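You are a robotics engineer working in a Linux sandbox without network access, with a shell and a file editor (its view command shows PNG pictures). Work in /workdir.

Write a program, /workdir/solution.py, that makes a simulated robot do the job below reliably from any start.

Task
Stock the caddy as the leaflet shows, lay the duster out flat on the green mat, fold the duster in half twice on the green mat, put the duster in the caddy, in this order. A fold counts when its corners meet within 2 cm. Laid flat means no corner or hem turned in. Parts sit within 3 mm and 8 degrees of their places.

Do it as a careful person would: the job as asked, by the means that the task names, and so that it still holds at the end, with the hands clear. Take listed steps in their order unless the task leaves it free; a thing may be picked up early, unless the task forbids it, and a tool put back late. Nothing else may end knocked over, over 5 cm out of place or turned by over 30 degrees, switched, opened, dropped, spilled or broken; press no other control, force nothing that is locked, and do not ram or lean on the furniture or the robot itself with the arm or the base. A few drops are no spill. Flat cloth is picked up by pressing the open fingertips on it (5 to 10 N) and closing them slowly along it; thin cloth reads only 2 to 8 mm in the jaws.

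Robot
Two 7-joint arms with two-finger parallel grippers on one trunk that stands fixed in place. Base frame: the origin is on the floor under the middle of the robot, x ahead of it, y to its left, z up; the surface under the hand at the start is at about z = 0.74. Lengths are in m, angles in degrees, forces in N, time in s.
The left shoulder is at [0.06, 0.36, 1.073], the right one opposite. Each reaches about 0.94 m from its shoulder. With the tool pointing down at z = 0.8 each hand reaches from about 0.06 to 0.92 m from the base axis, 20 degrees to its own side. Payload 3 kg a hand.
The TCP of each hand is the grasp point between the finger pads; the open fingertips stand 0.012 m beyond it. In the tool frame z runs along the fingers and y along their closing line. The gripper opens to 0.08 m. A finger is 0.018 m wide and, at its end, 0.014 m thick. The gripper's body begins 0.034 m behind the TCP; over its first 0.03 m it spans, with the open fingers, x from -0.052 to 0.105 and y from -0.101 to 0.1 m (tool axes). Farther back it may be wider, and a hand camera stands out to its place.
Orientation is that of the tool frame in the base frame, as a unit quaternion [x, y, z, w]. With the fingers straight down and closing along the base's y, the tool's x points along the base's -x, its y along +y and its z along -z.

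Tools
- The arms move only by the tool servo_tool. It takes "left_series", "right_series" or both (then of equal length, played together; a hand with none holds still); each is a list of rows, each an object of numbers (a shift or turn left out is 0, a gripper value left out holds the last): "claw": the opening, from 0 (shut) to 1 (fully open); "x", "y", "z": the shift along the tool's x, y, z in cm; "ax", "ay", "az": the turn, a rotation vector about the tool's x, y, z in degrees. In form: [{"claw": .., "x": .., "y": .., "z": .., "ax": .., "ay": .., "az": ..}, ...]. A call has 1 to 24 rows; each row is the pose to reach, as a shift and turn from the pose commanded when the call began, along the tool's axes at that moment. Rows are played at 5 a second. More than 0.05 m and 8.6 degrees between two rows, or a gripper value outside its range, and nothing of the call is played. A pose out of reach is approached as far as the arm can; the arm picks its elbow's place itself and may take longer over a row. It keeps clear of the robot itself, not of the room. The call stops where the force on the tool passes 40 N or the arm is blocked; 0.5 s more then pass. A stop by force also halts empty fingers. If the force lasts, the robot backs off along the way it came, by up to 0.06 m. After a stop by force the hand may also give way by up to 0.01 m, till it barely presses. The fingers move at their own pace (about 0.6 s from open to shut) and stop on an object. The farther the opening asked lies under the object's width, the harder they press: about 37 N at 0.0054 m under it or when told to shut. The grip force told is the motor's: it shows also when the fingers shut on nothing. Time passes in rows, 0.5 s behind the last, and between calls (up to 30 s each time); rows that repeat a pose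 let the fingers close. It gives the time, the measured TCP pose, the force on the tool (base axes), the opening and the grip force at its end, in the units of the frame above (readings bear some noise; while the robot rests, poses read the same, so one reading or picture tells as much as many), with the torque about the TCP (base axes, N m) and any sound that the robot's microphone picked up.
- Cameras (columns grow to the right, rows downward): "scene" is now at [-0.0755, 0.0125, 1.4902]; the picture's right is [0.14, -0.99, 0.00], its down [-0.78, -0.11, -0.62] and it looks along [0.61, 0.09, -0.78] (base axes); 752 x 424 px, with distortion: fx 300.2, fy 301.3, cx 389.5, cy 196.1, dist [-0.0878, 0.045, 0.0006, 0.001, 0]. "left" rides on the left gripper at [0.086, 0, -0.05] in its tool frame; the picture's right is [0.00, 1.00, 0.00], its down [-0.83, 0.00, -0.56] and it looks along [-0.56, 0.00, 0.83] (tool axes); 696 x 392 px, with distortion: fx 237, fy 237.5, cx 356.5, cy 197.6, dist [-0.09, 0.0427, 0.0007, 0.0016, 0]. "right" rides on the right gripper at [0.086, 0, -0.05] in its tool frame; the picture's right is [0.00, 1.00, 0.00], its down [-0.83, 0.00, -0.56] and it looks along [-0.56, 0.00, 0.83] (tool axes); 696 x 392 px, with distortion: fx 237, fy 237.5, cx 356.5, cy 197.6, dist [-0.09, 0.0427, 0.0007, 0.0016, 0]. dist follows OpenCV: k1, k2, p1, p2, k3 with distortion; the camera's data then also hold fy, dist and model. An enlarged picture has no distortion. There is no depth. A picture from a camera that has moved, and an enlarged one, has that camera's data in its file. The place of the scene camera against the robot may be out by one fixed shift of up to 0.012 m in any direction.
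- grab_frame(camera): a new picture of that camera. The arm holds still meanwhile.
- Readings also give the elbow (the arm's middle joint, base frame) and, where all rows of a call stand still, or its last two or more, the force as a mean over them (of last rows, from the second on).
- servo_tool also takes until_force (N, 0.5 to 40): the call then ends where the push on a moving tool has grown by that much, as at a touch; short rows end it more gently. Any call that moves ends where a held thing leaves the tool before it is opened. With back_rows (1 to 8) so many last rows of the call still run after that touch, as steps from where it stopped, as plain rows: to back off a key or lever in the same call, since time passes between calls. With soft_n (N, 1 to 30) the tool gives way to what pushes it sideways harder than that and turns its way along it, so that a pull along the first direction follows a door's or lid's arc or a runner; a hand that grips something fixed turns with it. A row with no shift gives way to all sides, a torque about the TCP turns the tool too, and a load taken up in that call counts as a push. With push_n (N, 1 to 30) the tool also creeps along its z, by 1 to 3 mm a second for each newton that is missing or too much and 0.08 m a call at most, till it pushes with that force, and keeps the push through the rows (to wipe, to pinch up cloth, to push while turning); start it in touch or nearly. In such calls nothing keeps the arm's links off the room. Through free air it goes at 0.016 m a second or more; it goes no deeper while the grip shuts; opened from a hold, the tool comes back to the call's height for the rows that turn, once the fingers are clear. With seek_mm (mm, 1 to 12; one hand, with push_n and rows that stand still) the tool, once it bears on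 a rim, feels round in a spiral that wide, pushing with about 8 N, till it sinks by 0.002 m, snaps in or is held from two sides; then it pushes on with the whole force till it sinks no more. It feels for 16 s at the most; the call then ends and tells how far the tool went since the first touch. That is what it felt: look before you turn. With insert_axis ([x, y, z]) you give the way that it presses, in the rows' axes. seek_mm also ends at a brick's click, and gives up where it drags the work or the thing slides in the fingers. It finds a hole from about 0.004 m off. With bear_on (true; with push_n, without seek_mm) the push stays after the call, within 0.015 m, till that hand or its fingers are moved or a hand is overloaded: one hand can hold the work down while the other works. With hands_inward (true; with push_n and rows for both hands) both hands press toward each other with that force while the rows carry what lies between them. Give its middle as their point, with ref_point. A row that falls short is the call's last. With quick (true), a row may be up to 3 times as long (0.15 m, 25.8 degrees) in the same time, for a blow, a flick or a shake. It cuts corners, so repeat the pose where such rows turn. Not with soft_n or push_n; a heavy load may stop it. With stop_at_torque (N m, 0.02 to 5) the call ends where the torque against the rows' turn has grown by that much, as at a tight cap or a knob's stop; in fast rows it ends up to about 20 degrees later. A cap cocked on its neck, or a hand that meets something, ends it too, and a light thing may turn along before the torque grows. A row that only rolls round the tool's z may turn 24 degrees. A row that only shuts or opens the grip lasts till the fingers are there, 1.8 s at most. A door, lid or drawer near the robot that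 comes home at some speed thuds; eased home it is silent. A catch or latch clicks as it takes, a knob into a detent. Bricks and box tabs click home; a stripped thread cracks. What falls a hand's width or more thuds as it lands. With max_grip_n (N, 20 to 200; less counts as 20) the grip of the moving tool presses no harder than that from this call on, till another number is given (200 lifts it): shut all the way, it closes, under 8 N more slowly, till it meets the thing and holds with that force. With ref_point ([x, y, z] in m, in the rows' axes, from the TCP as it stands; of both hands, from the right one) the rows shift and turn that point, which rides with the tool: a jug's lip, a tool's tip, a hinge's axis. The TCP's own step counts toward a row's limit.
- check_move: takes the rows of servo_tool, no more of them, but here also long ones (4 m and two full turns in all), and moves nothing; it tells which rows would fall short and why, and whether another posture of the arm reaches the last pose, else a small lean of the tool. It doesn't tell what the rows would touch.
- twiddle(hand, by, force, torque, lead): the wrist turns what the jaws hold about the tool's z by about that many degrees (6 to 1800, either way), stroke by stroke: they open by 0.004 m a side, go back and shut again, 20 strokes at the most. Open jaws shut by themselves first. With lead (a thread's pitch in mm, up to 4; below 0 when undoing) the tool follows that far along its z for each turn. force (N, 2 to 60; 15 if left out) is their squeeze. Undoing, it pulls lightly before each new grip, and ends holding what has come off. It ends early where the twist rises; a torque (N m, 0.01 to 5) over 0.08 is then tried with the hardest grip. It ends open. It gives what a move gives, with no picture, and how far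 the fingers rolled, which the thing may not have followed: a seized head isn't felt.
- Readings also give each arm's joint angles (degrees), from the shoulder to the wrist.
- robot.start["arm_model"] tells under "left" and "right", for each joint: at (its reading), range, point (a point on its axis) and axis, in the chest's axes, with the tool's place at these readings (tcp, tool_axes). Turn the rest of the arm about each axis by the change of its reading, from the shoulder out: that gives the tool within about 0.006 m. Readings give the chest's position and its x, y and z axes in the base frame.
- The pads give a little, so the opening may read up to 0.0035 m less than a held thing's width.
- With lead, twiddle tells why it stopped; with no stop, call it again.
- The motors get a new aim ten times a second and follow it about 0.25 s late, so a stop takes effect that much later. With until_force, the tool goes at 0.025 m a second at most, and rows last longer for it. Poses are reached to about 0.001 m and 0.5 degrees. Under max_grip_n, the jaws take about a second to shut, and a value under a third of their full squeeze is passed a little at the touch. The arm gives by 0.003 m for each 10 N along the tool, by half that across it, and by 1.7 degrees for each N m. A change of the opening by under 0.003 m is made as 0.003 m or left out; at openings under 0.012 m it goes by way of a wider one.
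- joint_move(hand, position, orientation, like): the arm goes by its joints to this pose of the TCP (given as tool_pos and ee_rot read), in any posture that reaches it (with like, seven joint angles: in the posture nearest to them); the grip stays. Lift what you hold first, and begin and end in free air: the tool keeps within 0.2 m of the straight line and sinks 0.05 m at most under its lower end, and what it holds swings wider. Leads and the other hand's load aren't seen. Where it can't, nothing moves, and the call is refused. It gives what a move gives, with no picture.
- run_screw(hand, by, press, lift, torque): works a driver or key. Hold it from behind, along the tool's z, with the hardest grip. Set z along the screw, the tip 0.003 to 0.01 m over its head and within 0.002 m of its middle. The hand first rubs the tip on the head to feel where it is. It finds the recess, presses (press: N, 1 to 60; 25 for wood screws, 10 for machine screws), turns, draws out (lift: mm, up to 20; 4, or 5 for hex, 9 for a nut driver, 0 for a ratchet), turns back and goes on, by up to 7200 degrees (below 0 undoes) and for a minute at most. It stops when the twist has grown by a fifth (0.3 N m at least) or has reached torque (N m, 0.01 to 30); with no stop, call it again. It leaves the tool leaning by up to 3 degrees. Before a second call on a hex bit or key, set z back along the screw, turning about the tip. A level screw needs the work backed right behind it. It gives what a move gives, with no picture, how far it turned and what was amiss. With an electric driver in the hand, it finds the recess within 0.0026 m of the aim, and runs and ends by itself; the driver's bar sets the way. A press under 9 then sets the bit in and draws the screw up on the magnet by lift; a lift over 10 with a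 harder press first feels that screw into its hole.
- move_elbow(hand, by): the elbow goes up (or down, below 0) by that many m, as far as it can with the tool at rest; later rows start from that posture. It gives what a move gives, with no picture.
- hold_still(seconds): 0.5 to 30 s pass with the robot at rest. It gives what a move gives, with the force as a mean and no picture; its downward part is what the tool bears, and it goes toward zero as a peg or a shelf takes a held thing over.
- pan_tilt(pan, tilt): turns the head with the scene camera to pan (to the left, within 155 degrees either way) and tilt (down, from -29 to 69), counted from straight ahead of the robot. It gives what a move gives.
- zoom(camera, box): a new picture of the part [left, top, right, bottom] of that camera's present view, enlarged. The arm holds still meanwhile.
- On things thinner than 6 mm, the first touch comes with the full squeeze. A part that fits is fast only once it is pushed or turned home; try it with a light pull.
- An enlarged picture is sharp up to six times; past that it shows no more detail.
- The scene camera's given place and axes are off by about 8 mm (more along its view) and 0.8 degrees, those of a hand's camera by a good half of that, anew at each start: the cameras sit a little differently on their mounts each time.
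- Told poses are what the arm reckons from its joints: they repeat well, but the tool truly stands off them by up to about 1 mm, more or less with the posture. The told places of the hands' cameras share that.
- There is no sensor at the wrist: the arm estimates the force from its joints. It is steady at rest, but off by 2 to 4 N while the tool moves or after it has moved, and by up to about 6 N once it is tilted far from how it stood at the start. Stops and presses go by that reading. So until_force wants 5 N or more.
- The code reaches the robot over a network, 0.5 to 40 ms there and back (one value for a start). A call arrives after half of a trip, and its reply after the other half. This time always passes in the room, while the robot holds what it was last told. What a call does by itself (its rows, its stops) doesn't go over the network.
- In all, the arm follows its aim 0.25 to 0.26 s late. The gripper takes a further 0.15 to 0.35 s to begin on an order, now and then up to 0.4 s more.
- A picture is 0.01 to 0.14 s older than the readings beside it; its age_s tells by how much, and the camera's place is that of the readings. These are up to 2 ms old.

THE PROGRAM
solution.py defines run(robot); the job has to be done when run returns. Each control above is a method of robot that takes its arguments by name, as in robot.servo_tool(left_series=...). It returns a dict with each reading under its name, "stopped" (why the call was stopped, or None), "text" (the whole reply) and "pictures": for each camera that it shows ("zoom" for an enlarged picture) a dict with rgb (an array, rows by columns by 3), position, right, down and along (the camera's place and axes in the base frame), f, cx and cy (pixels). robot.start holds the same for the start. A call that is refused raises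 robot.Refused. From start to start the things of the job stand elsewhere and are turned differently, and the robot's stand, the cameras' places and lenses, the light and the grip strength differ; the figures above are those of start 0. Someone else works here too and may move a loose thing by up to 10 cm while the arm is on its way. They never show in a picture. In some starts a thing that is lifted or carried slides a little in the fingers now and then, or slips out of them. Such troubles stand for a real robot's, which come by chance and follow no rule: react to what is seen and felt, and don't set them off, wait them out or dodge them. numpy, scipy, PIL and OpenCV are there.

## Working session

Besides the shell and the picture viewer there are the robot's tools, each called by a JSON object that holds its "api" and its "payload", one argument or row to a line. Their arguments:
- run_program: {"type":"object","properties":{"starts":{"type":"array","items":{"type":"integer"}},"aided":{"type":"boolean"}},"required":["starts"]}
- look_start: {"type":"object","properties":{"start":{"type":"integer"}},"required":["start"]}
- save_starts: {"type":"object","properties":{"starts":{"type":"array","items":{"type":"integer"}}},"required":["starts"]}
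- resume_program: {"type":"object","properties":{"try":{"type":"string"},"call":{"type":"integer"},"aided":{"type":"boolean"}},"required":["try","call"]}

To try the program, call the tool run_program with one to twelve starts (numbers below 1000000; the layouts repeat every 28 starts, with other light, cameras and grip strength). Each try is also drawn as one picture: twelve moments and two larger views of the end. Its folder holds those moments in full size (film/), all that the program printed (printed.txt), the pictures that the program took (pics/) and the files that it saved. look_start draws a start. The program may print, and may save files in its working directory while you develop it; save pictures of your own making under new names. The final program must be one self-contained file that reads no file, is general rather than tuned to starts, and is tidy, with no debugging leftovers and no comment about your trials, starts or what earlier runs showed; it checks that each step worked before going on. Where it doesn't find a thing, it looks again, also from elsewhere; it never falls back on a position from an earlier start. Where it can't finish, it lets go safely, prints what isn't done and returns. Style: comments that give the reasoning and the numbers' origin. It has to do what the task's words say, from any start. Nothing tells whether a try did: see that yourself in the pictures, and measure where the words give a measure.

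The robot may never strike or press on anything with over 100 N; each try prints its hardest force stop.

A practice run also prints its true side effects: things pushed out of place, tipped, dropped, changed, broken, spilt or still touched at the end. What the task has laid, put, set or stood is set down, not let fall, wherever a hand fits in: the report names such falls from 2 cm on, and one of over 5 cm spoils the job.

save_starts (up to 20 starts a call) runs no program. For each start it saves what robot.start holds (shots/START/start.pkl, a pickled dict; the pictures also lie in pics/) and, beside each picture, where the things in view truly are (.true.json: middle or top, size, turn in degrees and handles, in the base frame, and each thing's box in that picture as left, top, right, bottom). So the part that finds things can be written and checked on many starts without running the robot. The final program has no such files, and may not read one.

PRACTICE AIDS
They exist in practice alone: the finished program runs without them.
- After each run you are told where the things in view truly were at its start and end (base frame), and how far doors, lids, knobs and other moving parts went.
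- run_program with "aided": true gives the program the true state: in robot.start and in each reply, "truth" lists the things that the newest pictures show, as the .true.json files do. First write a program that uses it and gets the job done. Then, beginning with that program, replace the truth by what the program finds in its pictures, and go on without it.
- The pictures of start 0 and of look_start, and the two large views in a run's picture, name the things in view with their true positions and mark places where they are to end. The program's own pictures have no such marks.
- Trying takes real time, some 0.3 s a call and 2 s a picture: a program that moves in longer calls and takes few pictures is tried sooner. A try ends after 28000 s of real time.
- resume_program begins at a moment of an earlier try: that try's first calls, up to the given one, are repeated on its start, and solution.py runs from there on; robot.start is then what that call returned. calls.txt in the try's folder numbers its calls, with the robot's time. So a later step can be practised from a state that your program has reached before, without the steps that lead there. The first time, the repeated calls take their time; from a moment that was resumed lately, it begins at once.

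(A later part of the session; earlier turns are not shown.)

```bash
cd /workdir && ls && ls src dev runs | head -150 && wc -l src/*.py && cat mk.sh
```

```text
ctr
dev
layouts.txt
mk.sh
mont.py
pics
runs
shots
solution.py
src
src_bak_035
start0
view
dev:
c0.py
c1.py
c2.py
cal021.pkl
cl.py
cm.py
dbg.py
e1.py
e2.py
e3.py
e4.py
e5.py
e6.py
e7.py
e8.py
e9.py
fake.py
heaps.py
k0.py
k1.py
k10.py
k2.py
k3.py
k4.py
k5.py
k6.py
k7.py
k8.py
k9.py
kc.py
offline.py
r1.py
s1.py
s2.py
s3.py
s4.py
sum.py
t1.py
t10.py
t11.py
t12.py
t13.py
t2.py
t20.py
t21.py
t22.py
t23.py
t24.py
t25.py
t26.py
t27.py
t28.py
t29.py
t3.py
t30.py
t4.py
t40.py
t41.py
t42.py
t43.py
t44.py
t45.py
t5.py
t6.py
t7.py
t8.py
t9.py
tiles.py
variants.txt
xlib.py
zv.py

runs:
002_start1
004_start0
005_start0
006_start0
007_start0
008_start0
009_start0
010_start0
011_start0
012_start0
013_start0
014_start0
015_start0
016_start0
017_start0
018_start0
019_start0
020_start0
021_start0
021_start14
021_start19
021_start23
021_start4
021_start9
022_start0
022_start19
023_start0
023_start14
023_start19
023_start4
024_start14
024_start19
024_start23
024_start4
025_start0
026_start0
027_start0
027_start1
027_start14
027_start19
027_start2
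027_start4
027_start7
027_start8
028_start0
028_start1
028_start14
028_start19
028_start2
028_start8
029_start0
029_start1
029_start14
029_start19
029_start2
029_start8
030_start19
031_start0
031_start1
031_start14
031_start19
031_start2
031_start8
032_start0
032_start14
032_start19
032_start2
032_start23
032_start8
033_start14
034_start14
035_start1
035_start10
035_start11
035_start12
035_start13
    70 src/00_head.py
    67 src/10_geometry.py
    94 src/20_camera.py
   339 src/30_arm.py
   111 src/40_table.py
   142 src/45_caddy.py
   232 src/50_parts.py
   326 src/55_stock.py
   128 src/60_outline.py
   446 src/65_duster.py
  1955 total
#!/bin/bash
# usage: mk.sh [dev files...]  -> solution.py
cd /workdir; cat src/*.py "$@" > solution.py && python3 -m pyflakes solution.py 2>/dev/null | head; python3 -c "import ast;ast.parse(open('solution.py').read())"
```

```bash
cd /workdir && cat src/65_duster.py
```

```text
# ---------------------------------------------------------------------- handling the duster

# The fingers close along `inward` and end at `point`. With `slide`, the outer finger starts on the
# mat and sweeps the hem up against the inner one, so that the hem stands between the pads and falls
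# out flat when they open. `tilt` lowers the outer finger, so that it gets under the hem.
Grip = namedtuple("Grip", "point inward opening slide tilt", defaults=(0.0, 0.0))

HOLD = 0.026      # how much of a hem is taken between the pads
INSET = 0.024     # from the end of a hem to the middle of the fingers
TIP_HOLD = 0.023  # how much of a tip is taken; from the side, a little less
SKIM = 0.0185     # the TCP's height at which the fingertips pass 2 mm over one layer on the mat
PRESS = 0.0136    # and the one at which they press on it with 7 N, the arm giving by 2 mm
HOVER = 0.12      # from where a hand comes straight down
LAYER = 0.002     # what each further layer adds
STROKE = 0.037    # takes the back finger over what was between the pads
HEM_SPAN = SIDE - math.sqrt(2) * TIP_HOLD
DIAGONAL_SPAN = math.sqrt(2) * HEM_SPAN

# How the duster lies down from one corner, from opposite ones and from both ends of a hem: how far
# it hangs, how far apart the hands are, its outline, and the pairs of grips (place, inward) that may
# follow. Places count from between the hands, along the way of laying and across it.
Outcome = namedtuple("Outcome", "hang span outline sequels")
KITE = Outcome(0.33, 0.0, [(0.03, -0.02), (0.03, 0.02), (-0.2, 0.08), (-0.33, 0), (-0.2, -0.08)],
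               [[((0, 0), (-1, 0)), ((-DIAGONAL_SPAN, 0), (1, 0))]])
TRIANGLE = Outcome(0.19, DIAGONAL_SPAN, [(0.015, -0.18), (0.015, 0.18), (-0.19, 0.03), (-0.19, -0.03)],
                   [[((0, side * DIAGONAL_SPAN / 2), (0, -side)), ((-DIAGONAL_SPAN / 2, 0), (1, 0))] for side in (-1, 1)])
SQUARE = Outcome(SIDE - HOLD, HEM_SPAN, [(x, y) for x in (HOLD, HOLD - SIDE) for y in (-SIDE / 2, SIDE / 2)],
                 [[((2 * HOLD - SIDE, side * HEM_SPAN / 2), (1, 0)) for side in (-1, 1)]])


def hem_grip(edge, inward, hold=HOLD, tilt=1.5):
    opening = hold + 0.008
    return Grip(edge + hold * inward, inward, opening, opening / 2, tilt)


def tip_grips(tip, extra):
    """Ways of taking a tip, the best first: from the front, from half the side, and across it."""
    point = tip.point + (TIP_HOLD + extra) * tip.inward
    ways = [(TIP_HOLD + extra - 0.003 * bool(off), way(heading(tip.inward) + off)) for off in (0, -45, 45)]
    grips = [hem_grip(point - hold * inward, inward, hold) for hold, inward in ways]
    return grips + [Grip(point, leftward(tip.inward), 0.036)]


def closer(paths, slack):
    """The paths of two hands, brought nearer to each other by `slack`; that of one hand as it is."""
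    if len(paths) == 1:
        return paths
    return {hand: [(p + slack / 2 * unit(q - p), R) for (p, R), (q, _) in zip(paths[hand], paths[other(hand)])] for hand in paths}


def stations(grip, points=()):
    """Waypoints (x, y, z, heading of the camera's side) that begin where the fingers come down."""
    points = [(grip.point - grip.slide * grip.inward, SKIM, 0), *points]
    return [(*xy, z, heading(grip.inward) + 90 + turn) for xy, z, turn in points]


def laying(outcome, widest):
    """The hands' way from on high to where they let go: (distance before the end, height, span).

    They come down a little less steeply than the cloth is paid out, which drags its far end by some
    0.05 and so pulls it straight."""
    hang, span = outcome.hang, min(outcome.span, widest)
    top, low = max(hang + 0.045, 0.31), SKIM if outcome is SQUARE else SKIM + LAYER
    return [(hang + 0.05, top, widest), (hang + 0.05, hang + 0.03, span), (hang + 0.01, hang, span), (0.045, low + 0.018, span),
            (0.02, low, span), (0, low, span)]


class Duster:
    """Lays the duster out, folds it and puts it away, looking at it anew after every move."""

    LIMIT = 7   # the highest cost that is taken on: some 4 mm are then left to the nearest thing

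    def __init__(self, rig, stocking):
        self.rig, self.stocking = rig, stocking
        self.shape, self.places = None, {}
        self.misses = 0      # pinches in a row that have come up empty
        self.setbacks = 0    # moves in a row that were to end as a square and didn't
        self.held = None     # where the hands let go of it last
        self.folds = []      # the ways in which it has been folded
        self.rig.solids["tray"] = Solid(stocking.caddy.place([0, 0], RIM / 2), at(CADDY_HALF, RIM / 2), spin(stocking.caddy.turn))

    def look(self, expected):
        self.shape = find_duster(self.rig, self.stocking.caddy, expected)
        return self.shape

    # Choosing hands and ways.

    def rate(self, options, ignore=()):
        """The cost of each option, which has waypoints for one grip or for two, with the hands that
        suit it best; and for each of its grips that hand, its poses and its first posture."""
        rig, options, weighed = self.rig, np.array(options), {}
        count = options.shape[1]
        for hand, j, flip in itertools.product(HANDS, range(count), (0, 180)):
            paths = [[(station[:3], downward(station[3] + flip)) for station in option[j]] for option in options]
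            paths = [[(at(path[0][0], HOVER), path[0][1])] + path for path in paths]
            weighed[hand, j, flip] = (paths, *rig.weigh(hand, paths, 0.04, ignore))
        least, picks = np.full(len(options), np.inf), [None] * len(options)
        for hands, flips in itertools.product(itertools.permutations(HANDS, count), itertools.product((0, 180), repeat=count)):
            paths, costs, postures = zip(*(weighed[key] for key in zip(hands, range(count), flips)))
            if count == 2:
                gaps = arms_apart(*(rig.arms[hand].balls(q.reshape(-1, 7)) for hand, q in zip(hands, postures)))
                costs += (np.interp(gaps.reshape(len(options), -1).min(1), [-0.1, 0.008, 0.02, 0.045], [100, 5.5, 4.5, 0]),)
            cost = 0.8 * np.max(costs, 0) + 0.2 * np.sum(costs, 0)
            for i in np.flatnonzero(cost < least):
                least[i], picks[i] = cost[i], [(hand, path[i][1:], q[i, 0]) for hand, path, q in zip(hands, paths, postures)]
        return least, picks

    def free(self, points):
        """Whether cloth can lie at all of these places."""
        points = np.array([at(point, 0.01) for point in points])
        return on_table(points, 0.012).all() and all(solid.distance(points).min() > 0.01 for solid in self.rig.solids.values())

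    def places_for(self, outcome):
        """Where the duster can be laid down with this outcome, as (heading, end of the hands' way,
        middle, penalty), the best few for each heading. The penalty tells how hard the grips would be
        that are to follow, and grows a little with the distance from the mat's middle."""
        if outcome.hang not in self.places:
            if outcome is SQUARE:
                directions = [axis + off for axis in range(0, 360, 90) for off in (0, -6, 6, -12, 12)]
                centres = level_grid([0, 0], [0.027, 0.036], 0, 0.009)
            else:
                directions, centres = range(0, 360, 15), level_grid([0.02, 0], [0.08, 0.06], 0, 0.02)
            outline, places, sequels = np.array(outcome.outline), [], []
            for direction, centre in itertools.product(directions, centres[..., :2].reshape(-1, 2)):
                axes = np.array([way(direction), way(direction + 90)])
                end = centre - (outline.min(0) + outline.max(0)) / 2 @ axes
                points = end + outline @ axes
                if (np.abs(points) < MAT_HALF - 0.007).all() if outcome is SQUARE else self.free([*points, *points - 0.04 * axes[0]]):
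                    places.append((direction, end, centre))
                    sequels += [[stations(hem_grip(end + (point - HOLD * np.array(inward)) @ axes, inward @ axes)) for point, inward in pair] for pair in outcome.sequels]
            costs = np.minimum(self.rate(sequels)[0], 20).reshape(len(places), -1)
            places = [(*place, (cost.min() + cost.mean()) / 2 + 10 * length(place[2])) for place, cost in zip(places, costs)]
            self.places[outcome.hang] = [place for _, group in itertools.groupby(places, lambda place: place[0])
                                         for place in sorted(group, key=lambda place: place[3])[:12 if outcome is SQUARE else 5]]
        return self.places[outcome.hang]

    def plan_lay(self, grips, outcome, widest):
        """The cost, place and hands for laying the duster down once it hangs from these grips."""
        middle, chord = np.mean([grip.point for grip in grips], 0), grips[-1].point - grips[0].point
        # On the way up the hands turn, so that the cloth leaves them without a twist: their closing
        # line comes to lie along a diagonal, but across a hem.
        if outcome is KITE:
            across, twists = heading(grips[0].inward) + 90, [0]
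        elif outcome is TRIANGLE:
            across, twists = heading(chord), [wrap(heading(chord) - heading(grip.inward), 180) for grip in grips]
        else:
            inward = leftward(chord) * np.sign(leftward(chord) @ (grips[0].inward + grips[1].inward))
            across, twists = heading(chord), [wrap(heading(inward) - heading(grip.inward), 180) for grip in grips]
        options, penalties, places = [], [], []
        for place, half_turn in itertools.product(self.places_for(outcome), (90, -90)):
            direction, end, _, penalty = place
            turn = wrap(direction + half_turn - across)
            if abs(turn) < 135:
                steps = [(end - before * way(direction), z, span, 1) for before, z, span in laying(outcome, widest)]
                top, height = steps[0][:2]
                steps[:0] = [(middle + (top - middle) * share, height * rise, length(chord), share) for share, rise in ((0.1, 0.4), (0.5, 0.85), (1, 1))]
                options.append([stations(grip, [(xy + side * span / 2 * way(across + share * turn), z, share * (turn + twist))
                                                for xy, z, span, share in steps]) for grip, twist, side in zip(grips, twists, (-1, 1))])
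                penalties.append(penalty + 0.005 * abs(turn))
                places.append(place)
        costs, picks = self.rate(options)
        i = np.argmin(costs + penalties + 100 * (costs > self.LIMIT))
        return costs[i], places[i], picks[i]

    # Pinching and letting go.

    def has_cloth(self, hand):
        """One layer reads 1.5 mm, and empty jaws read nil."""
        return 0.0006 < self.rig.opening(hand) < 0.02

    def pinch(self, hand, grip, low):
        """Press the open fingertips on the cloth, or on a heap of it, and close them slowly."""
        rig = self.rig
        touched = rig.glide({hand: [low]}, 0.02, ease=1, until_force=8)
        p, R = rig.pose(hand)
        p, slide = p - (0.0025 if touched else SKIM - PRESS - TUNE['deep']) * UP, at(grip.slide * grip.inward, 0)
        rows = [(p, R, grip.opening)] * 3 + [(p + slide * k / 3, R, grip.opening) for k in (1, 2, 3) if grip.slide]
        rows += [(p + slide, R, grip.opening * k / 5) for k in (4, 3, 2, 1, 0, 0, 0, 0)]
        rig.play({hand: rows})
        rig.set_opening([hand], 0, 3)
        return self.has_cloth(hand)

    def take(self, grips, hands):
        """Bring the hands over their grips and pinch the duster. If it has been moved, they stay empty."""
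        rig, low = self.rig, {}
        for grip, (hand, path, _) in zip(grips, hands):
            rise = (grip.opening / 2 + 0.014) * math.sin(math.radians(grip.tilt))
            if (np.abs(path[0][0][:2]) > MAT_HALF + 0.01).any():
                rise -= MAT_TOP
            low[hand] = path[0][0] + rise * UP, spin(-grip.tilt, at(leftward(grip.inward), 0)) @ path[0][1]
        # Each hand comes in by itself, well apart from the other; the last stretch they go together.
        middle = np.mean([p for p, _ in low.values()], 0)
        for grip, (hand, _, posture) in list(zip(grips, hands)) * 2:
            goal = at(low[hand][0] + (0.04 * unit(low[hand][0] - middle) if len(grips) == 2 else 0), HOVER), low[hand][1]
            if not rig.reached(hand, goal, 0.03):
                rig.travel(hand, goal, posture, opening=grip.opening)
                if len(grips) == 2:
                    rig.straighten(hand, 0.3)
        rig.glide({hand: [(p + 0.065 * UP, R)] for hand, (p, R) in low.items()}, 0.15)
        if not all(rig.reached(hand, (p + 0.065 * UP, R)) for hand, (p, R) in low.items()):
            self.misses += 1
            return False
        rig.glide({hand: [(p + 0.015 * UP, R)] for hand, (p, R) in low.items()}, 0.1, ease=1)
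        if all(self.pinch(hand, grip, low[hand]) for hand, grip in zip(low, grips)) and all(map(self.has_cloth, low)):
            self.misses = 0
            return True
        self.misses += 1
        self.let_go(low)
        return False

    def let_go(self, hands, stroke=np.zeros(3), opening=0.03):
        """Open, stroke the hem down flat with the back finger as far as there is room, and rise.
        Two hands draw apart meanwhile, so that they run out over the corners."""
        rig, ends = self.rig, {}
        rig.set_opening(hands, opening)
        middle = np.mean([rig.pose(hand)[0] for hand in hands], 0)
        for hand in hands:
            p, R = rig.pose(hand)
            poses = [(p + share * (stroke + (0.02 * unit(p - middle) if len(hands) == 2 else 0)), R) for share in np.linspace(1, 0, 6)]
            costs = rig.weigh(hand, [[pose] for pose in poses], opening, ["tray"], rig.joints(hand))[0]
            ends[hand] = poses[np.argmax(costs <= max(self.LIMIT, costs[-1]))]
        rig.glide({hand: [(p, R), (p + 0.03 * UP, R)] for hand, (p, R) in ends.items()}, 0.06, ease=1)
        rig.glide({hand: [(at(p, max(p[2] + 0.04, HOVER)), R)] for hand, (p, R) in ends.items()}, 0.15)

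    def carry(self, paths, speed, **options):
        """Go along the paths for as long as both hands have the duster. A bunched pinch settles
        thinner under the load, which the robot takes for a loss."""
        rig, hand = self.rig, next(iter(paths))
        while "left the tool" in (rig.glide(paths, speed, **options) or "") and all(map(self.has_cloth, paths)):
            distances = [length(p - rig.pose(hand)[0]) for p, _ in paths[hand]]
            first = min(int(np.argmin(distances)) + 1, len(distances) - 1)
            paths = {each: path[first:] for each, path in paths.items()}
        return all(map(self.has_cloth, paths))

    def put_back(self, hands):
        """A hand has lost the duster: the other one sets its part down where it took it."""
        lows = {hand: [path[1], path[0]] for hand, path, _ in hands}
        if any(map(self.has_cloth, lows)):
            self.rig.glide(lows, 0.1)
        self.let_go(lows)

    # Laying it out.

    def lay(self, choices, outcome, widest=0.0):
        """Lift the duster by the first of these sets of grips that comes easily, draw them apart
        till it is taut, and lay it down in one drawn-out move. False if the arms can't do that."""
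        rig = self.rig
        costs = self.rate([[stations(grip) for grip in grips] for grips in choices])[0]
        best = np.argmin(costs + 0.5 * np.arange(len(costs)) + 100 * (costs > self.LIMIT))
        if costs[best] > self.LIMIT:
            return False
        cost, place, hands = self.plan_lay(choices[best], outcome, widest)
        if cost > self.LIMIT:
            return False
        if not self.take(choices[best], hands):
            self.look(self.shape.middle)
            return True

        def stretch(first, last, slack=0.0):
            return closer({hand: path[first:last] for hand, path, _ in hands}, slack)

        if not self.carry(stretch(1, 4), 0.15, ease=4, rest=4) and rig.pose(hands[0][0])[0][2] < 0.15:
            self.put_back(hands)
            self.look(self.shape.middle)
            return True
        slack = 0.0
        if len(hands) == 2:
            rig.glide(stretch(3, 5), 0.012, ease=1, until_force=5)
            slack = max(0.0, min(outcome.span, widest) - length(rig.pose("left")[0] - rig.pose("right")[0]))
        self.carry(stretch(5, None, slack), 0.11, ease=3)
        self.held = np.array([rig.pose(hand)[0][:2] for hand, _, _ in hands])
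        self.let_go([hand for hand, _, _ in hands], at(way(place[0]), 0) * (0 if outcome is TRIANGLE else STROKE))
        self.look(place[2])
        return True

    def hem_grips(self, k, hold=HOLD):
        """A grip near each end of a side."""
        shape, along = self.shape, unit(self.shape.sides[k])
        return [hem_grip(shape.nearest(shape.corners[i] + sign * INSET * along), leftward(along), hold) for i, sign in ((k, 1), (k - 3, -1))]

    def lay_by_hem(self):
        """Lay a duster that lies nearly open down anew, from its soundest hem."""
        shape = self.shape
        doubts = np.abs(shape.lengths - SIDE) + shape.shortfalls + np.roll(shape.shortfalls, -1)
        if self.held is not None:
            doubts -= 0.3 * np.linalg.norm(shape.middles - self.held.mean(0), axis=1)
        hold = HOLD + 0.003 * (self.misses % 2)
        return any(self.lay([self.hem_grips(k, hold)], SQUARE, SIDE - 2 * INSET + 0.008) for k in np.argsort(doubts))

    def smooth(self, k):
        """Stroke a corner that curls in outwards, along the diagonal and just over the cloth."""
        rig, corner, outward = self.rig, self.shape.corners[k], unit(self.shape.corners[k] - self.shape.middle)
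        ends = [(corner - 0.05 * outward, SKIM + 0.08), (corner - 0.05 * outward, SKIM - 0.0005), (corner + 0.008 * outward, SKIM - 0.0005)]
        costs, picks = self.rate([[[(*xy, z, heading(outward) + side) for xy, z in ends]] for side in (90, 60, 120, 30, 150, 0)])
        best = np.argmin(costs + 0.3 * np.arange(len(costs)))
        (hand, path, posture), = picks[best]
        if costs[best] < self.LIMIT and rig.travel(hand, path[0], posture, opening=0.002):
            rig.glide({hand: [(path[1][0] + 0.012 * UP, path[1][1])]}, 0.15)
            rig.glide({hand: path[1:]}, 0.04, ease=1)
            rig.glide({hand: [(at(path[2][0], HOVER), path[2][1])]}, 0.15)

    def spread(self):
        """One move towards laying the duster flat.

        However it is held, its lowest point is a corner, and that is laid down first. Hung from a
        corner it lies down as a kite; drawn taut between the kite's ends, as a triangle; and drawn
        taut between the triangle's apex and one of its ends, which are the ends of a hem, as a square."""
        if self.shape.area > 0.75 * SIDE ** 2 and self.misses < 4 and self.lay_by_hem():
            return
        tips, extra = self.shape.tips(self.held), 0.006 * (self.misses % 2)
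        moves = [(0.1 * (0.5 + tip.chance), [tip], KITE) for tip in tips]
        for a, b in itertools.combinations(tips, 2):
            apart = length(a.point - b.point)
            if apart > SIDE + 0.015:
                moves.append((0.25 * (a.chance * b.chance + max(a.chance, b.chance)), [a, b], TRIANGLE))
            elif apart > 0.16:
                moves.append((a.chance * b.chance * min(1, (apart / 0.21) ** 2), [a, b], SQUARE))
        # The two corners at a triangle's apex may be pinched together time after time: then start afresh.
        moves.sort(key=lambda move: -move[0] - (self.setbacks >= 2 and move[2] is KITE))
        for _, chosen, outcome in moves[self.misses // 2:]:
            ways = sorted(itertools.product(range(4), repeat=len(chosen)), key=sum)
            grips = [tip_grips(tip, extra) for tip in chosen]
            if self.lay([[options[i] for options, i in zip(grips, picked)] for picked in ways], outcome, 0.0 if outcome is KITE else DIAGONAL_SPAN + 0.015):
                if not self.misses:
                    self.setbacks = self.setbacks + 1 if outcome is SQUARE and self.shape.area < 0.75 * SIDE ** 2 else 0
                return
        raise Unfinished("the duster lies out of reach")

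    def lies_open(self):
        """With its thickness, the flat duster shows 5 mm larger than it is, and so 4 % in area. A hem
        that stands on edge takes 10 mm or more off that."""
        shape = self.shape
        return shape.area > 0.99 * SIDE ** 2 and shape.lengths.min() > SIDE - 0.007 and (np.abs(shape.outline) < MAT_HALF).all()

    def lay_flat(self):
        """A corner that only curls up stays within 9 mm of where the hems meet; one that is turned in doesn't."""
        for _ in range(TUNE["moves"]):
            if self.lies_open() and self.shape.shortfalls.max() > 0.009:
                for k in np.flatnonzero(self.shape.shortfalls > 0.009):
                    self.smooth(k)
                self.look(self.shape.middle)
            if self.lies_open() and self.shape.shortfalls.max() < 0.009:
                return
            self.spread()
        raise Unfinished("the duster won't lie flat")

    # Folding it.

    def plan_fold(self, choices, arch):
        """Each choice is a list of grips with where each is to end, the stroke from there, and a penalty."""
        options = [[stations(grip, [(grip.point + (goal - grip.point) * share, z, 0) for share, z in arch]) for grip, goal in moves]
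                   for moves, _, _ in choices]
        costs, picks = self.rate(options)
        i = np.argmin(costs + [penalty for _, _, penalty in choices] + 100 * (costs > self.LIMIT))
        return costs[i], choices[i], picks[i]

    def fold(self, choices, arch):
        """Make the fold that comes easiest. False if the duster has only been pinched in vain or put back."""
        cost, (moves, stroke, _), hands = self.plan_fold(choices, arch)
        if cost > self.LIMIT:
            return False
        done = self.take([grip for grip, _ in moves], hands)
        if done and self.carry({hand: path[1:] for hand, path, _ in hands}, 0.1, ease=4):
            self.let_go([hand for hand, _, _ in hands], stroke)
            self.folds.append(moves[0][0].inward)
        elif done:
            self.put_back(hands)
            done = False
        self.look(self.shape.middle)
        return done

    def fold_first(self):
        """Both hands carry one hem over onto the one across from it."""
        shape, choices = self.shape, []
        for k in range(4):
            along = -unit(shape.sides[k - 2])
            onward = leftward(along)
            grips, middle = self.hem_grips(k), shape.middles[k - 2] - (HOLD - TUNE["over1"]) * onward
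            half = length(grips[1].point - grips[0].point) / 2
            penalty = 3 * abs(onward[1]) + 20 * (onward[1] > 0.7) + (0 if self.held is None else TUNE["far"] * (2 - 8 * length(shape.middles[k] - self.held.mean(0))))
            choices.append(([(grip, middle + sign * half * along) for grip, sign in zip(grips, (-1, 1))], at(STROKE * onward, TUNE["up1"]), penalty))
        # An arch a third as high as it is long keeps the carried half slack, so the other stays put.
        return self.fold(choices, [(0.06, 0.035), (0.3, 0.075), (0.5, 0.085), (0.7, 0.07), (0.94, SKIM + LAYER + 0.013), (1, SKIM + LAYER)])

    def fold_second(self):
        """One hand carries a short edge, both layers of it, over onto the other. It stays low, so that
        the ends of the edge rest on the lower half and don't hang down and turn in."""
        shape, choices, hold = self.shape, [], TUNE["hold2"]
        hems = shape.facing(self.folds[0])
        for k in ((hems + 1) % 4, (hems + 3) % 4):
            start, end = (shape.middles[i] + TUNE["bias2"] * self.folds[0] for i in (k, k - 2))
            inward, onward = leftward(unit(shape.sides[k])), unit(end - start)
            goal = end - (hold - TUNE["over2"]) * onward + TUNE["aim2"] * self.folds[0]
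            stroke = at(TUNE["stroke2"] * onward + TUNE["aside2"] * self.folds[0], TUNE["up2"])
            choices.append(([(hem_grip(shape.nearest(start), inward, hold, TUNE["tilt2"]), goal)], stroke, 2 * inward[1]))
        top = TUNE["top2"]
        return self.fold(choices, [(0.06, 0.033), (0.3, top), (0.5, top), (0.7, top - 0.003), (0.94, 0.033), (1, SKIM + 3 * LAYER)])

    def iron(self):
        """Set the shut fingertips on the middle of the carried edge and spread them to its ends."""
        rig, shape = self.rig, self.shape
        k = shape.facing(self.folds[-1])
        point = shape.middles[k] + 0.014 * leftward(unit(shape.sides[k]))
        costs, picks = self.rate([[[(*point, z, heading(shape.sides[k]) + 90) for z in (0.11, 0.04, TUNE["iron"])]]])
        (hand, path, posture), = picks[0]
        if costs[0] < self.LIMIT and rig.travel(hand, path[0], posture, opening=0.002):
            rig.glide({hand: [path[1]]}, 0.15)
            rig.glide({hand: [path[2]]}, 0.03, ease=1)
            rig.play({hand: [(*path[2], opening) for opening in np.minimum(np.arange(1, 12) * 0.01, FULL_OPENING)]})
            rig.glide({hand: [path[1], path[0]]}, 0.1)
        self.look(shape.middle)

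    # Putting it away.

    def stow(self):
        """Take the folded duster by the middle of its last fold and draw it over the rim into the tray.

        It stays low and trails behind the hand, so that all its layers keep their places."""
        rig, shape, caddy, hold = self.rig, self.shape, self.stocking.caddy, TUNE["hold3"]
        k = shape.facing(-self.folds[int(self.folds[1][1] < self.folds[0][1] + 0.3)])
        inward = leftward(unit(shape.sides[k]))
        grip = hem_grip(shape.nearest(shape.middles[k] + TUNE["aside3"] * self.folds[0]), inward, hold, TUNE["tilt3"])
        onward, low, top = way(caddy.turn + 90), SKIM + FELT - MAT_TOP + 3 * LAYER, TUNE["top3"]
        end = caddy.place(caddy.TRAY_MIDDLE, 0)[:2] + (SIDE / 4 - hold + 0.008) * onward
        # A Bezier curve that leaves the way the fold faces and meets the rim squarely.
        knots = np.array([grip.point, grip.point - 0.06 * inward, end - 0.2 * onward, end - 0.13 * onward])
        steps = [(grip.point - 0.004 * inward, 0.032, 0)]
        for t in (0.2, 0.4, 0.6, 0.8, 1):
            lead = [(1 - t) ** 2, 2 * t * (1 - t), t * t] @ np.diff(knots, axis=0)
            xy = [(1 - t) ** 3, 3 * t * (1 - t) ** 2, 3 * t * t * (1 - t), t ** 3] @ knots
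            steps.append((xy, top if (end - xy) @ onward < 0.24 else 0.038, wrap(heading(lead) - heading(-inward))))
        steps += [(end + beyond * onward, z, steps[-1][2]) for beyond, z in ((-0.09, top - 0.005), (-0.03, low + 0.008), (0, low))]
        costs, picks = self.rate([[stations(grip, steps)]], ["tray"])
        if costs[0] > self.LIMIT:
            raise Unfinished("the hands can't get into the tray")
        (hand, path, _), = picks[0]
        if self.take([grip], picks[0]):
            self.carry({hand: path[1:]}, 0.07, ease=4)
            self.let_go([hand])
        self.look(rig.pose(hand)[0][:2])


TUNE = dict(moves=12, deep=0.0, open=0.03, over1=0.0, up1=0.0, far=1, hold2=0.034, bias2=0.0, tilt2=1.5, over2=0.005, stroke2=0.045, up2=0.003, top2=0.04, aim2=0.004, aside2=0.012, iron=0.0225,
            hold3=0.026, aside3=0.0, tilt3=1.5, top3=0.055, stroke3=0.0, up3=0.004, open3=0.03)
```

```bash
cd /workdir && cat src/00_head.py src/10_geometry.py src/20_camera.py src/60_outline.py
```

```text
"""Stock the guitar care caddy, then lay out, fold and stow the duster.

Everything is worked out in the table's frame: its origin lies on the table top under the middle
of the green mat, x points away from the robot, y towards the caddy and z up. Lengths are in m and
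angles in degrees, except that joint angles are in radians.
"""
import itertools
import math
from collections import namedtuple

import cv2
import numpy as np
from scipy import ndimage
from scipy.optimize import least_squares
from scipy.spatial.transform import Rotation, Slerp

HANDS = ("left", "right")
UP = np.array([0.0, 0.0, 1.0])

# From the robot's description.
TABLE_HEIGHT = 0.74
FULL_OPENING = 0.08
TIP = 0.012                                   # the fingertips stand this far beyond the TCP
CAMERA = np.array([0.086, 0.0, -0.05])        # a hand's camera in the tool frame
ROW_SHIFT, ROW_TURN, ROWS = 0.045, 7.8, 24    # a little under the limits of servo_tool

# Sizes of the things of the job, measured in close pictures and by touch.
MAT_HALF = np.array([0.16, 0.17])
MAT_TOP = 0.002
TABLE = np.array([[-0.18, -0.185], [0.47, 0.515]])   # its near right corner and its far left one
RIM = 0.03                                    # height of the caddy
FELT = 0.006                                  # height of the caddy's floor
CADDY_HALF = np.array([0.128, 0.105])
SIDE = 0.25                                   # the duster is a square


class Unfinished(Exception):
    """A step of the job can't be done."""


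# Colours relative to the grey of the table under the same light.
WHITE, BLACK, GRAPHITE = (1.2, 1.15, 1.1), (0.27, 0.26, 0.26), (0.42, 0.42, 0.43)
YELLOW, BRASS, RED, BLUE = (1.1, 0.85, 0.28), (0.8, 0.63, 0.3), (0.8, 0.3, 0.27), (0.33, 0.5, 0.8)
BLACK_TOP, WHITE_TOP = (BLACK, (0.48, 0.48, 0.48)), (WHITE, (1.6, 1.55, 1.5))
RED_TOP, BLUE_TOP = (RED, (1.3, 0.68, 0.64)), (BLUE, (0.6, 0.85, 1.25))
BORE = (0.19, 0.11, 0.03), (0.2, 0.17, 0.11), (0.6, 0.6, 0.6)

# The parts in the leaflet's order, which fills the row of holes from left to right. `hole` is the
# place along that row, `grip` the TCP's height over the part's foot, `top` the colours of its upper
# end, and `sections` its body and cap as (from height, to height, half width, colour).
Part = namedtuple("Part", "name hole grip square top sections")
PARTS = [
    Part("guitar polish bottle", 0.0820, 0.063, False, BLACK_TOP, [(0, 0.063, 0.016, WHITE), (0.0713, 0.090, 0.0098, BLACK)]),
    Part("fret oil bottle", 0.0408, 0.052, False, BLACK_TOP, [(0, 0.052, 0.013, YELLOW), (0.0584, 0.074, 0.008, BLACK)]),
    Part("string wax stick", 0.0064, 0.058, False, RED_TOP, [(0, 0.068, 0.009, RED)]),
    Part("soundhole humidifier", -0.0253, 0.060, True, BLUE_TOP, [(0, 0.074, 0.0105, BLUE)]),
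    Part("brass slide", -0.0600, 0.052, False, BORE, [(0, 0.060, 0.012, BRASS)]),
    Part("graphite tube", -0.0917, 0.056, False, WHITE_TOP, [(0, 0.038, 0.0075, GRAPHITE), (0.0426, 0.054, 0.0047, WHITE)]),
]
HOLE_ROW = 0.100                              # from the caddy's middle towards its far end
PLAY = 0.001                                  # a hole is this much wider than its part, each side


def girth(part):
    """Half the part's width."""
    return part.sections[0][2]


def stature(part):
    return part.sections[-1][1]

# ---------------------------------------------------------------------------------- geometry

def unit(v):
    return np.asarray(v, float) / np.linalg.norm(v)


def length(v):
    return float(np.linalg.norm(v))


def at(xy, z):
    return np.array([xy[0], xy[1], z], float)


def way(degrees):
    return np.array([math.cos(math.radians(degrees)), math.sin(math.radians(degrees))])


def heading(v):
    return math.degrees(math.atan2(v[1], v[0]))


def leftward(v):
    return np.array([-v[1], v[0]])


def wrap(degrees, period=360):
    return (degrees + period / 2) % period - period / 2


def spin(degrees, axis=UP):
    return Rotation.from_rotvec(np.radians(degrees) * unit(axis)).as_matrix()


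def angle_between(a, b):
    return math.degrees(Rotation.from_matrix(a.T @ b).magnitude())


def downward(side, lean=0.0):
    """Tool axes with the fingers down and the camera towards the heading `side`.

    `lean` tips the fingers towards the camera's side. It turns about the closing line, so both
    fingers stay level and can still grip an upright thing or press on the mat together."""
    return spin(side) @ spin(-lean, [0, 1, 0]) @ np.diag([1.0, -1.0, -1.0])


class Solid:
    """A box, or a cylinder along its third axis, that the arms keep clear of."""

    def __init__(self, centre, half, axes=np.eye(3), rod=False):
        self.centre, self.half, self.axes, self.rod = np.array(centre), np.array(half), axes, rod

    def distance(self, points):
        local = np.abs((points - self.centre) @ self.axes)
        if self.rod:
            local[..., 0] = local[..., 1] = np.hypot(local[..., 0], local[..., 1])
        out = local - self.half
        if self.rod:
            out = out[..., 1:]
        return np.linalg.norm(np.maximum(out, 0), axis=-1) + np.minimum(out.max(-1), 0)


def block(x, y, top):
    """The box that stands on the table between these x and these y."""
    return Solid([np.mean(x), np.mean(y), top / 2], [np.ptp(x) / 2, np.ptp(y) / 2, top / 2])


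# ----------------------------------------------------------------------------------- cameras

class View:
    """A picture with its camera's place and axes (right, down, along) and the table's grey in it."""

    def __init__(self, camera, picture, position, axes, grey, opening):
        self.camera, self.picture, self.position, self.axes, self.grey = camera, picture, position, axes, grey
        self.rgb = np.asarray(picture["rgb"], np.float32)
        self.focal = np.array([picture["f"], picture.get("fy", picture["f"])])
        self.middle = np.array([picture["cx"], picture["cy"]])
        self.dist = picture.get("dist", [0.0] * 5)
        self.shades = np.log(cv2.GaussianBlur(self.rgb, (0, 0), 0.6) / np.float32(grey) + 0.08)
        self.likenesses = {}
        self.opening = opening

    def pixels(self, points):
        """Where the points show in the picture, and whether they do."""
        local = (np.asarray(points) - self.position) @ self.axes
        depth = np.maximum(local[..., 2], 1e-3)
        x, y = local[..., 0] / depth, local[..., 1] / depth
        k1, k2, p1, p2 = self.dist[:4]
        r2 = x * x + y * y
        k = 1 + k1 * r2 + k2 * r2 * r2
        uv = np.stack([x * k + 2 * p1 * x * y + p2 * (r2 + 2 * x * x),
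                       y * k + p1 * (r2 + 2 * y * y) + 2 * p2 * x * y], -1) * self.focal + self.middle
        seen = (local[..., 2] > 0.02) & (uv >= 0).all(-1) & (uv <= np.array(self.rgb.shape[1::-1]) - 1).all(-1)
        if self.camera in HANDS:
            # The fingers, 0.105 from the camera, begin 17 degrees below its axis, and the body at 37.
            seen &= y < np.where(np.abs(x) < self.opening / 2 / 0.105, math.tan(math.radians(36)), math.tan(math.radians(15.5)))
        return uv, seen

    def colours(self, points, image=None):
        """The colours at these points (or the values of another image of the same size)."""
        image = self.rgb if image is None else image
        uv, seen = self.pixels(points)
        layers = image.reshape(image.shape[:2] + (-1,))
        values = np.stack([ndimage.map_coordinates(layers[..., i], [uv[..., 1], uv[..., 0]], order=1, mode="nearest")
                           for i in range(layers.shape[2])], -1)
        return (values if image.ndim == 3 else values[..., 0]), seen

    def likeness(self, colour):
        """From 0 to 1 for each pixel. Shade changes brightness far more than hue, so hue counts more."""
        if colour not in self.likenesses:
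            off = self.shades - np.log(np.float32(colour) + 0.08)
            light = off.mean(-1)
            hue = np.linalg.norm(off - light[..., None], axis=-1)
            coloured = np.ptp(colour) > 0.2 * max(colour)
            self.likenesses[colour] = 1 / (1 + (light / (0.55 if coloured else 0.35)) ** 4 + (hue / (0.22 if coloured else 0.1)) ** 4)
        return self.likenesses[colour]


def level_grid(centre, half, z, step):
    """Points on a level plane; rows run along x and columns along y."""
    half = np.broadcast_to(half, 2)
    x, y = (centre[i] + np.arange(-round(half[i] / step), round(half[i] / step) + 1) * step for i in (0, 1))
    return np.stack(np.broadcast_arrays(x[:, None], y[None, :], z), -1).astype(float)


def blobs(mask):
    """The connected parts of a mask, largest first."""
    labels, count = ndimage.label(mask)
    order = np.argsort(-np.bincount(labels.ravel(), minlength=count + 1)[1:])
    return (labels == i + 1 for i in order)


def edge_offsets(view, points, normals, reach, signal, contrast, run=0.003):
    """How far along its normal from each point `signal` of the colour falls; NaN where it doesn't.

    The profile is averaged over `run` either way along the edge, against the grain of the picture."""
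    steps = np.linspace(-reach, reach, 41)
    along = np.cross(normals, UP)[:, None, None] * np.linspace(-run, run, 5)[None, None, :, None]
    rgb, seen = view.colours(points[:, None, None] + normals[:, None, None] * steps[None, :, None, None] + along)
    profiles = signal(rgb).mean(2)
    offsets = np.full(len(points), np.nan)
    for i, profile in enumerate(profiles):
        inside, outside = np.median(profile[:7]), np.median(profile[-7:])
        level = profile - (inside + outside) / 2
        falls = np.flatnonzero((level[:-1] > 0) & (level[1:] <= 0))
        if seen[i].all() and inside - outside > contrast and len(falls) == 1:
            j = falls[0]
            offsets[i] = steps[j] + (steps[1] - steps[0]) * level[j] / (level[j] - level[j + 1])
    return offsets


def greenness(rgb):
    """High on the mat, and about nil on all that borders on it: grey table, wood, floor, duster."""
    return np.maximum(0, 2 * rgb[..., 1] - rgb[..., 0] - np.maximum(rgb[..., 0], rgb[..., 2]))


def soften(misses):
    """Residuals whose squares grow ever more slowly beyond 1, so that stray points count little."""
    return np.sign(misses) * np.sqrt(np.log1p(misses ** 2))



# ------------------------------------------------------------------------ seeing the duster

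def on_table(points, margin=0.0):
    xy = np.asarray(points)[..., :2]
    return ((xy > TABLE[0] + margin) & (xy < TABLE[1] - margin)).all(-1)


def orange(view, points, caddy):
    """Which of the points show the duster's colour, and which show at all.

    The limit lies halfway between the duster and the mat or table. Wood is nearer to it in hue, so
    the test is stricter on the caddy's walls and on the benches."""
    shades, seen = view.colours(points, view.shades)
    red, green, blue = np.moveaxis(shades, -1, 0)
    wood = ~on_table(points) | caddy.walls(points, 0.012)
    return seen & (red - green > np.where(wood, 0.47, 0.22)) & (green - blue > np.where(wood, 0.3, 0.08)), seen


# A pointed place of the outline, the way from it into the cloth, and the chance that it is a corner.
Tip = namedtuple("Tip", "point inward chance")


class Shape:
    """The duster as seen from above: its outline, counter-clockwise and with a point every
    millimetre, and the tightest box round it."""

    def __init__(self, outline, whole, view):
        ring = outline if cv2.contourArea(outline.astype(np.float32), True) > 0 else outline[::-1]
        ring = ndimage.gaussian_filter1d(ring, 0.8, axis=0, mode="wrap")
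        marks = np.cumsum(np.linalg.norm(ring - np.roll(ring, 1, 0), axis=1))
        self.outline = np.stack([np.interp(np.arange(0, marks[-1], 0.001), marks, ring[:, i], period=marks[-1]) for i in (0, 1)], 1)
        self.whole, self.view = whole, view
        points = self.outline.astype(np.float32) * 1000
        moments = cv2.moments(points)
        self.area = moments["m00"] / 1e6
        self.middle = np.array([moments["m10"], moments["m01"]]) / moments["m00"] / 1000
        box = cv2.boxPoints(cv2.minAreaRect(points)).astype(float) / 1000
        self.box = np.array(sorted(box, key=lambda corner: heading(corner - box.mean(0))))
        self.corners = self.frame()
        self.sides = sides(self.corners)
        self.middles = self.corners + self.sides / 2
        self.lengths = np.linalg.norm(self.sides, axis=1)
        self.shortfalls = np.array([length(corner - self.nearest(corner)) for corner in self.corners])

    def nearest(self, point):
        return self.outline[np.argmin(np.linalg.norm(self.outline - point, axis=1))]

    def point(self, index):
        return self.outline[index % len(self.outline)]

    def bends(self, reach):
        """By how much the outline turns left at each point, over `reach` mm either way."""
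        a, b = self.outline - np.roll(self.outline, reach, 0), np.roll(self.outline, -reach, 0) - self.outline
        return np.degrees(np.arctan2(a[:, 0] * b[:, 1] - a[:, 1] * b[:, 0], (a * b).sum(1)))

    def signs(self, index, held):
        """What speaks for a corner of the duster at this point of the outline."""
        point = self.point(index)
        trailing = lately_held = 0.0
        if held is not None:
            chord = held[-1] - held[0]
            share = np.clip((self.outline - held[0]) @ chord / (chord @ chord + 1e-9), 0, 1)
            depths = np.linalg.norm(self.outline - held[0] - share[:, None] * chord, axis=1)
            trailing = math.exp((depths[index] - depths.max()) / 0.025)
            lately_held = math.exp(-np.linalg.norm(held - point, axis=1).min() / 0.04)
        far = np.clip((np.linalg.norm(self.outline - point, axis=1).max() - 0.28) / 0.05, 0, 1)
        square = math.exp(-sum(((self.bends(reach)[index] - 88) / 30) ** 2 for reach in (8, 25)) / 2)
        return np.array([1, trailing, lately_held, far, square])

    def tips(self, held):
        bends, tips = self.bends(12), []
        for index in np.flatnonzero((bends > 35) & (bends == ndimage.maximum_filter1d(bends, 25, mode="wrap"))):
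            inward = leftward(unit(self.point(index + 22) - self.point(index - 22)))
            tips.append(Tip(self.point(index), inward, 1 / (1 + math.exp(-self.signs(index, held) @ [-2.2, 3.2, 3.0, 1.5, 1.5]))))
        return tips

    def frame(self):
        """Where the straight lines along the four sides meet: the corners as they would lie if none
        of them curled."""
        normals, offsets = [], []
        for corner, side in zip(self.box, sides(self.box)):
            along, inward = (self.outline - corner) @ unit(side), (self.outline - corner) @ leftward(unit(side))
            middle = (np.abs(along / length(side) - 0.5) < 0.33) & (inward < 0.04)
            slope, start = np.polyfit(along[middle], inward[middle], 1) if middle.sum() > 20 else (0, 0)
            normals.append(leftward(unit(side)) - slope * unit(side))
            offsets.append(normals[-1] @ corner + start)
        return np.array([np.linalg.lstsq([normals[i - 1], normals[i]], [offsets[i - 1], offsets[i]], rcond=None)[0] for i in range(4)])

    def facing(self, direction):
        """The number of the side that faces this way."""
        return int(np.argmax(self.sides @ leftward(direction) / self.lengths))


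def sides(corners):
    """From each corner to the next."""
    return np.roll(corners, -1, 0) - corners


def shape_in(view, caddy, middle, half, step):
    """The largest orange patch within `half` of this place, if it is large enough to be the duster."""
    grid = level_grid(middle, half, MAT_TOP + 0.002, step)
    mask, seen = orange(view, grid, caddy)
    patch = next(blobs(ndimage.binary_opening(mask, iterations=2)), None)
    if patch is None or patch.sum() * step ** 2 < 0.004:
        return None
    patch = ndimage.binary_dilation(patch, iterations=3, mask=mask)   # gives the corners their tips back
    outline = max(cv2.findContours(patch.astype(np.uint8), cv2.RETR_EXTERNAL, cv2.CHAIN_APPROX_NONE)[0], key=len)[:, 0]
    whole = not (patch & ~ndimage.binary_erosion(seen, iterations=2)).any()
    return Shape(grid[outline[:, 1], outline[:, 0], :2], whole, view)


def find_duster(rig, caddy, expected):
    """Look straight down on the duster: where it is expected, and else all over the table."""
    places = [expected, [0.12, 0], [0.3, 0], [0, 0.3], [0, -0.15], [0.2, 0.3]]
    for _ in range(9):
        if not places:
            break
        view = look_from(rig, HANDS, at(places.pop(0), 0), 0.42, opening=FULL_OPENING)
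        shape = shape_in(view, caddy, [0.12, 0.1], [0.36, 0.5], 0.003)
        if shape and shape.whole:
            low, high = shape.outline.min(0) - 0.02, shape.outline.max(0) + 0.02
            enlarged = rig.zoom(view, [at(point + 0.02 * unit(point - shape.middle), 0) for point in shape.outline[::5]])
            return shape_in(enlarged, caddy, (low + high) / 2, (high - low) / 2, 0.001) or shape
        if shape:
            places.insert(0, shape.middle)
    raise Unfinished("the duster can't be found")
```

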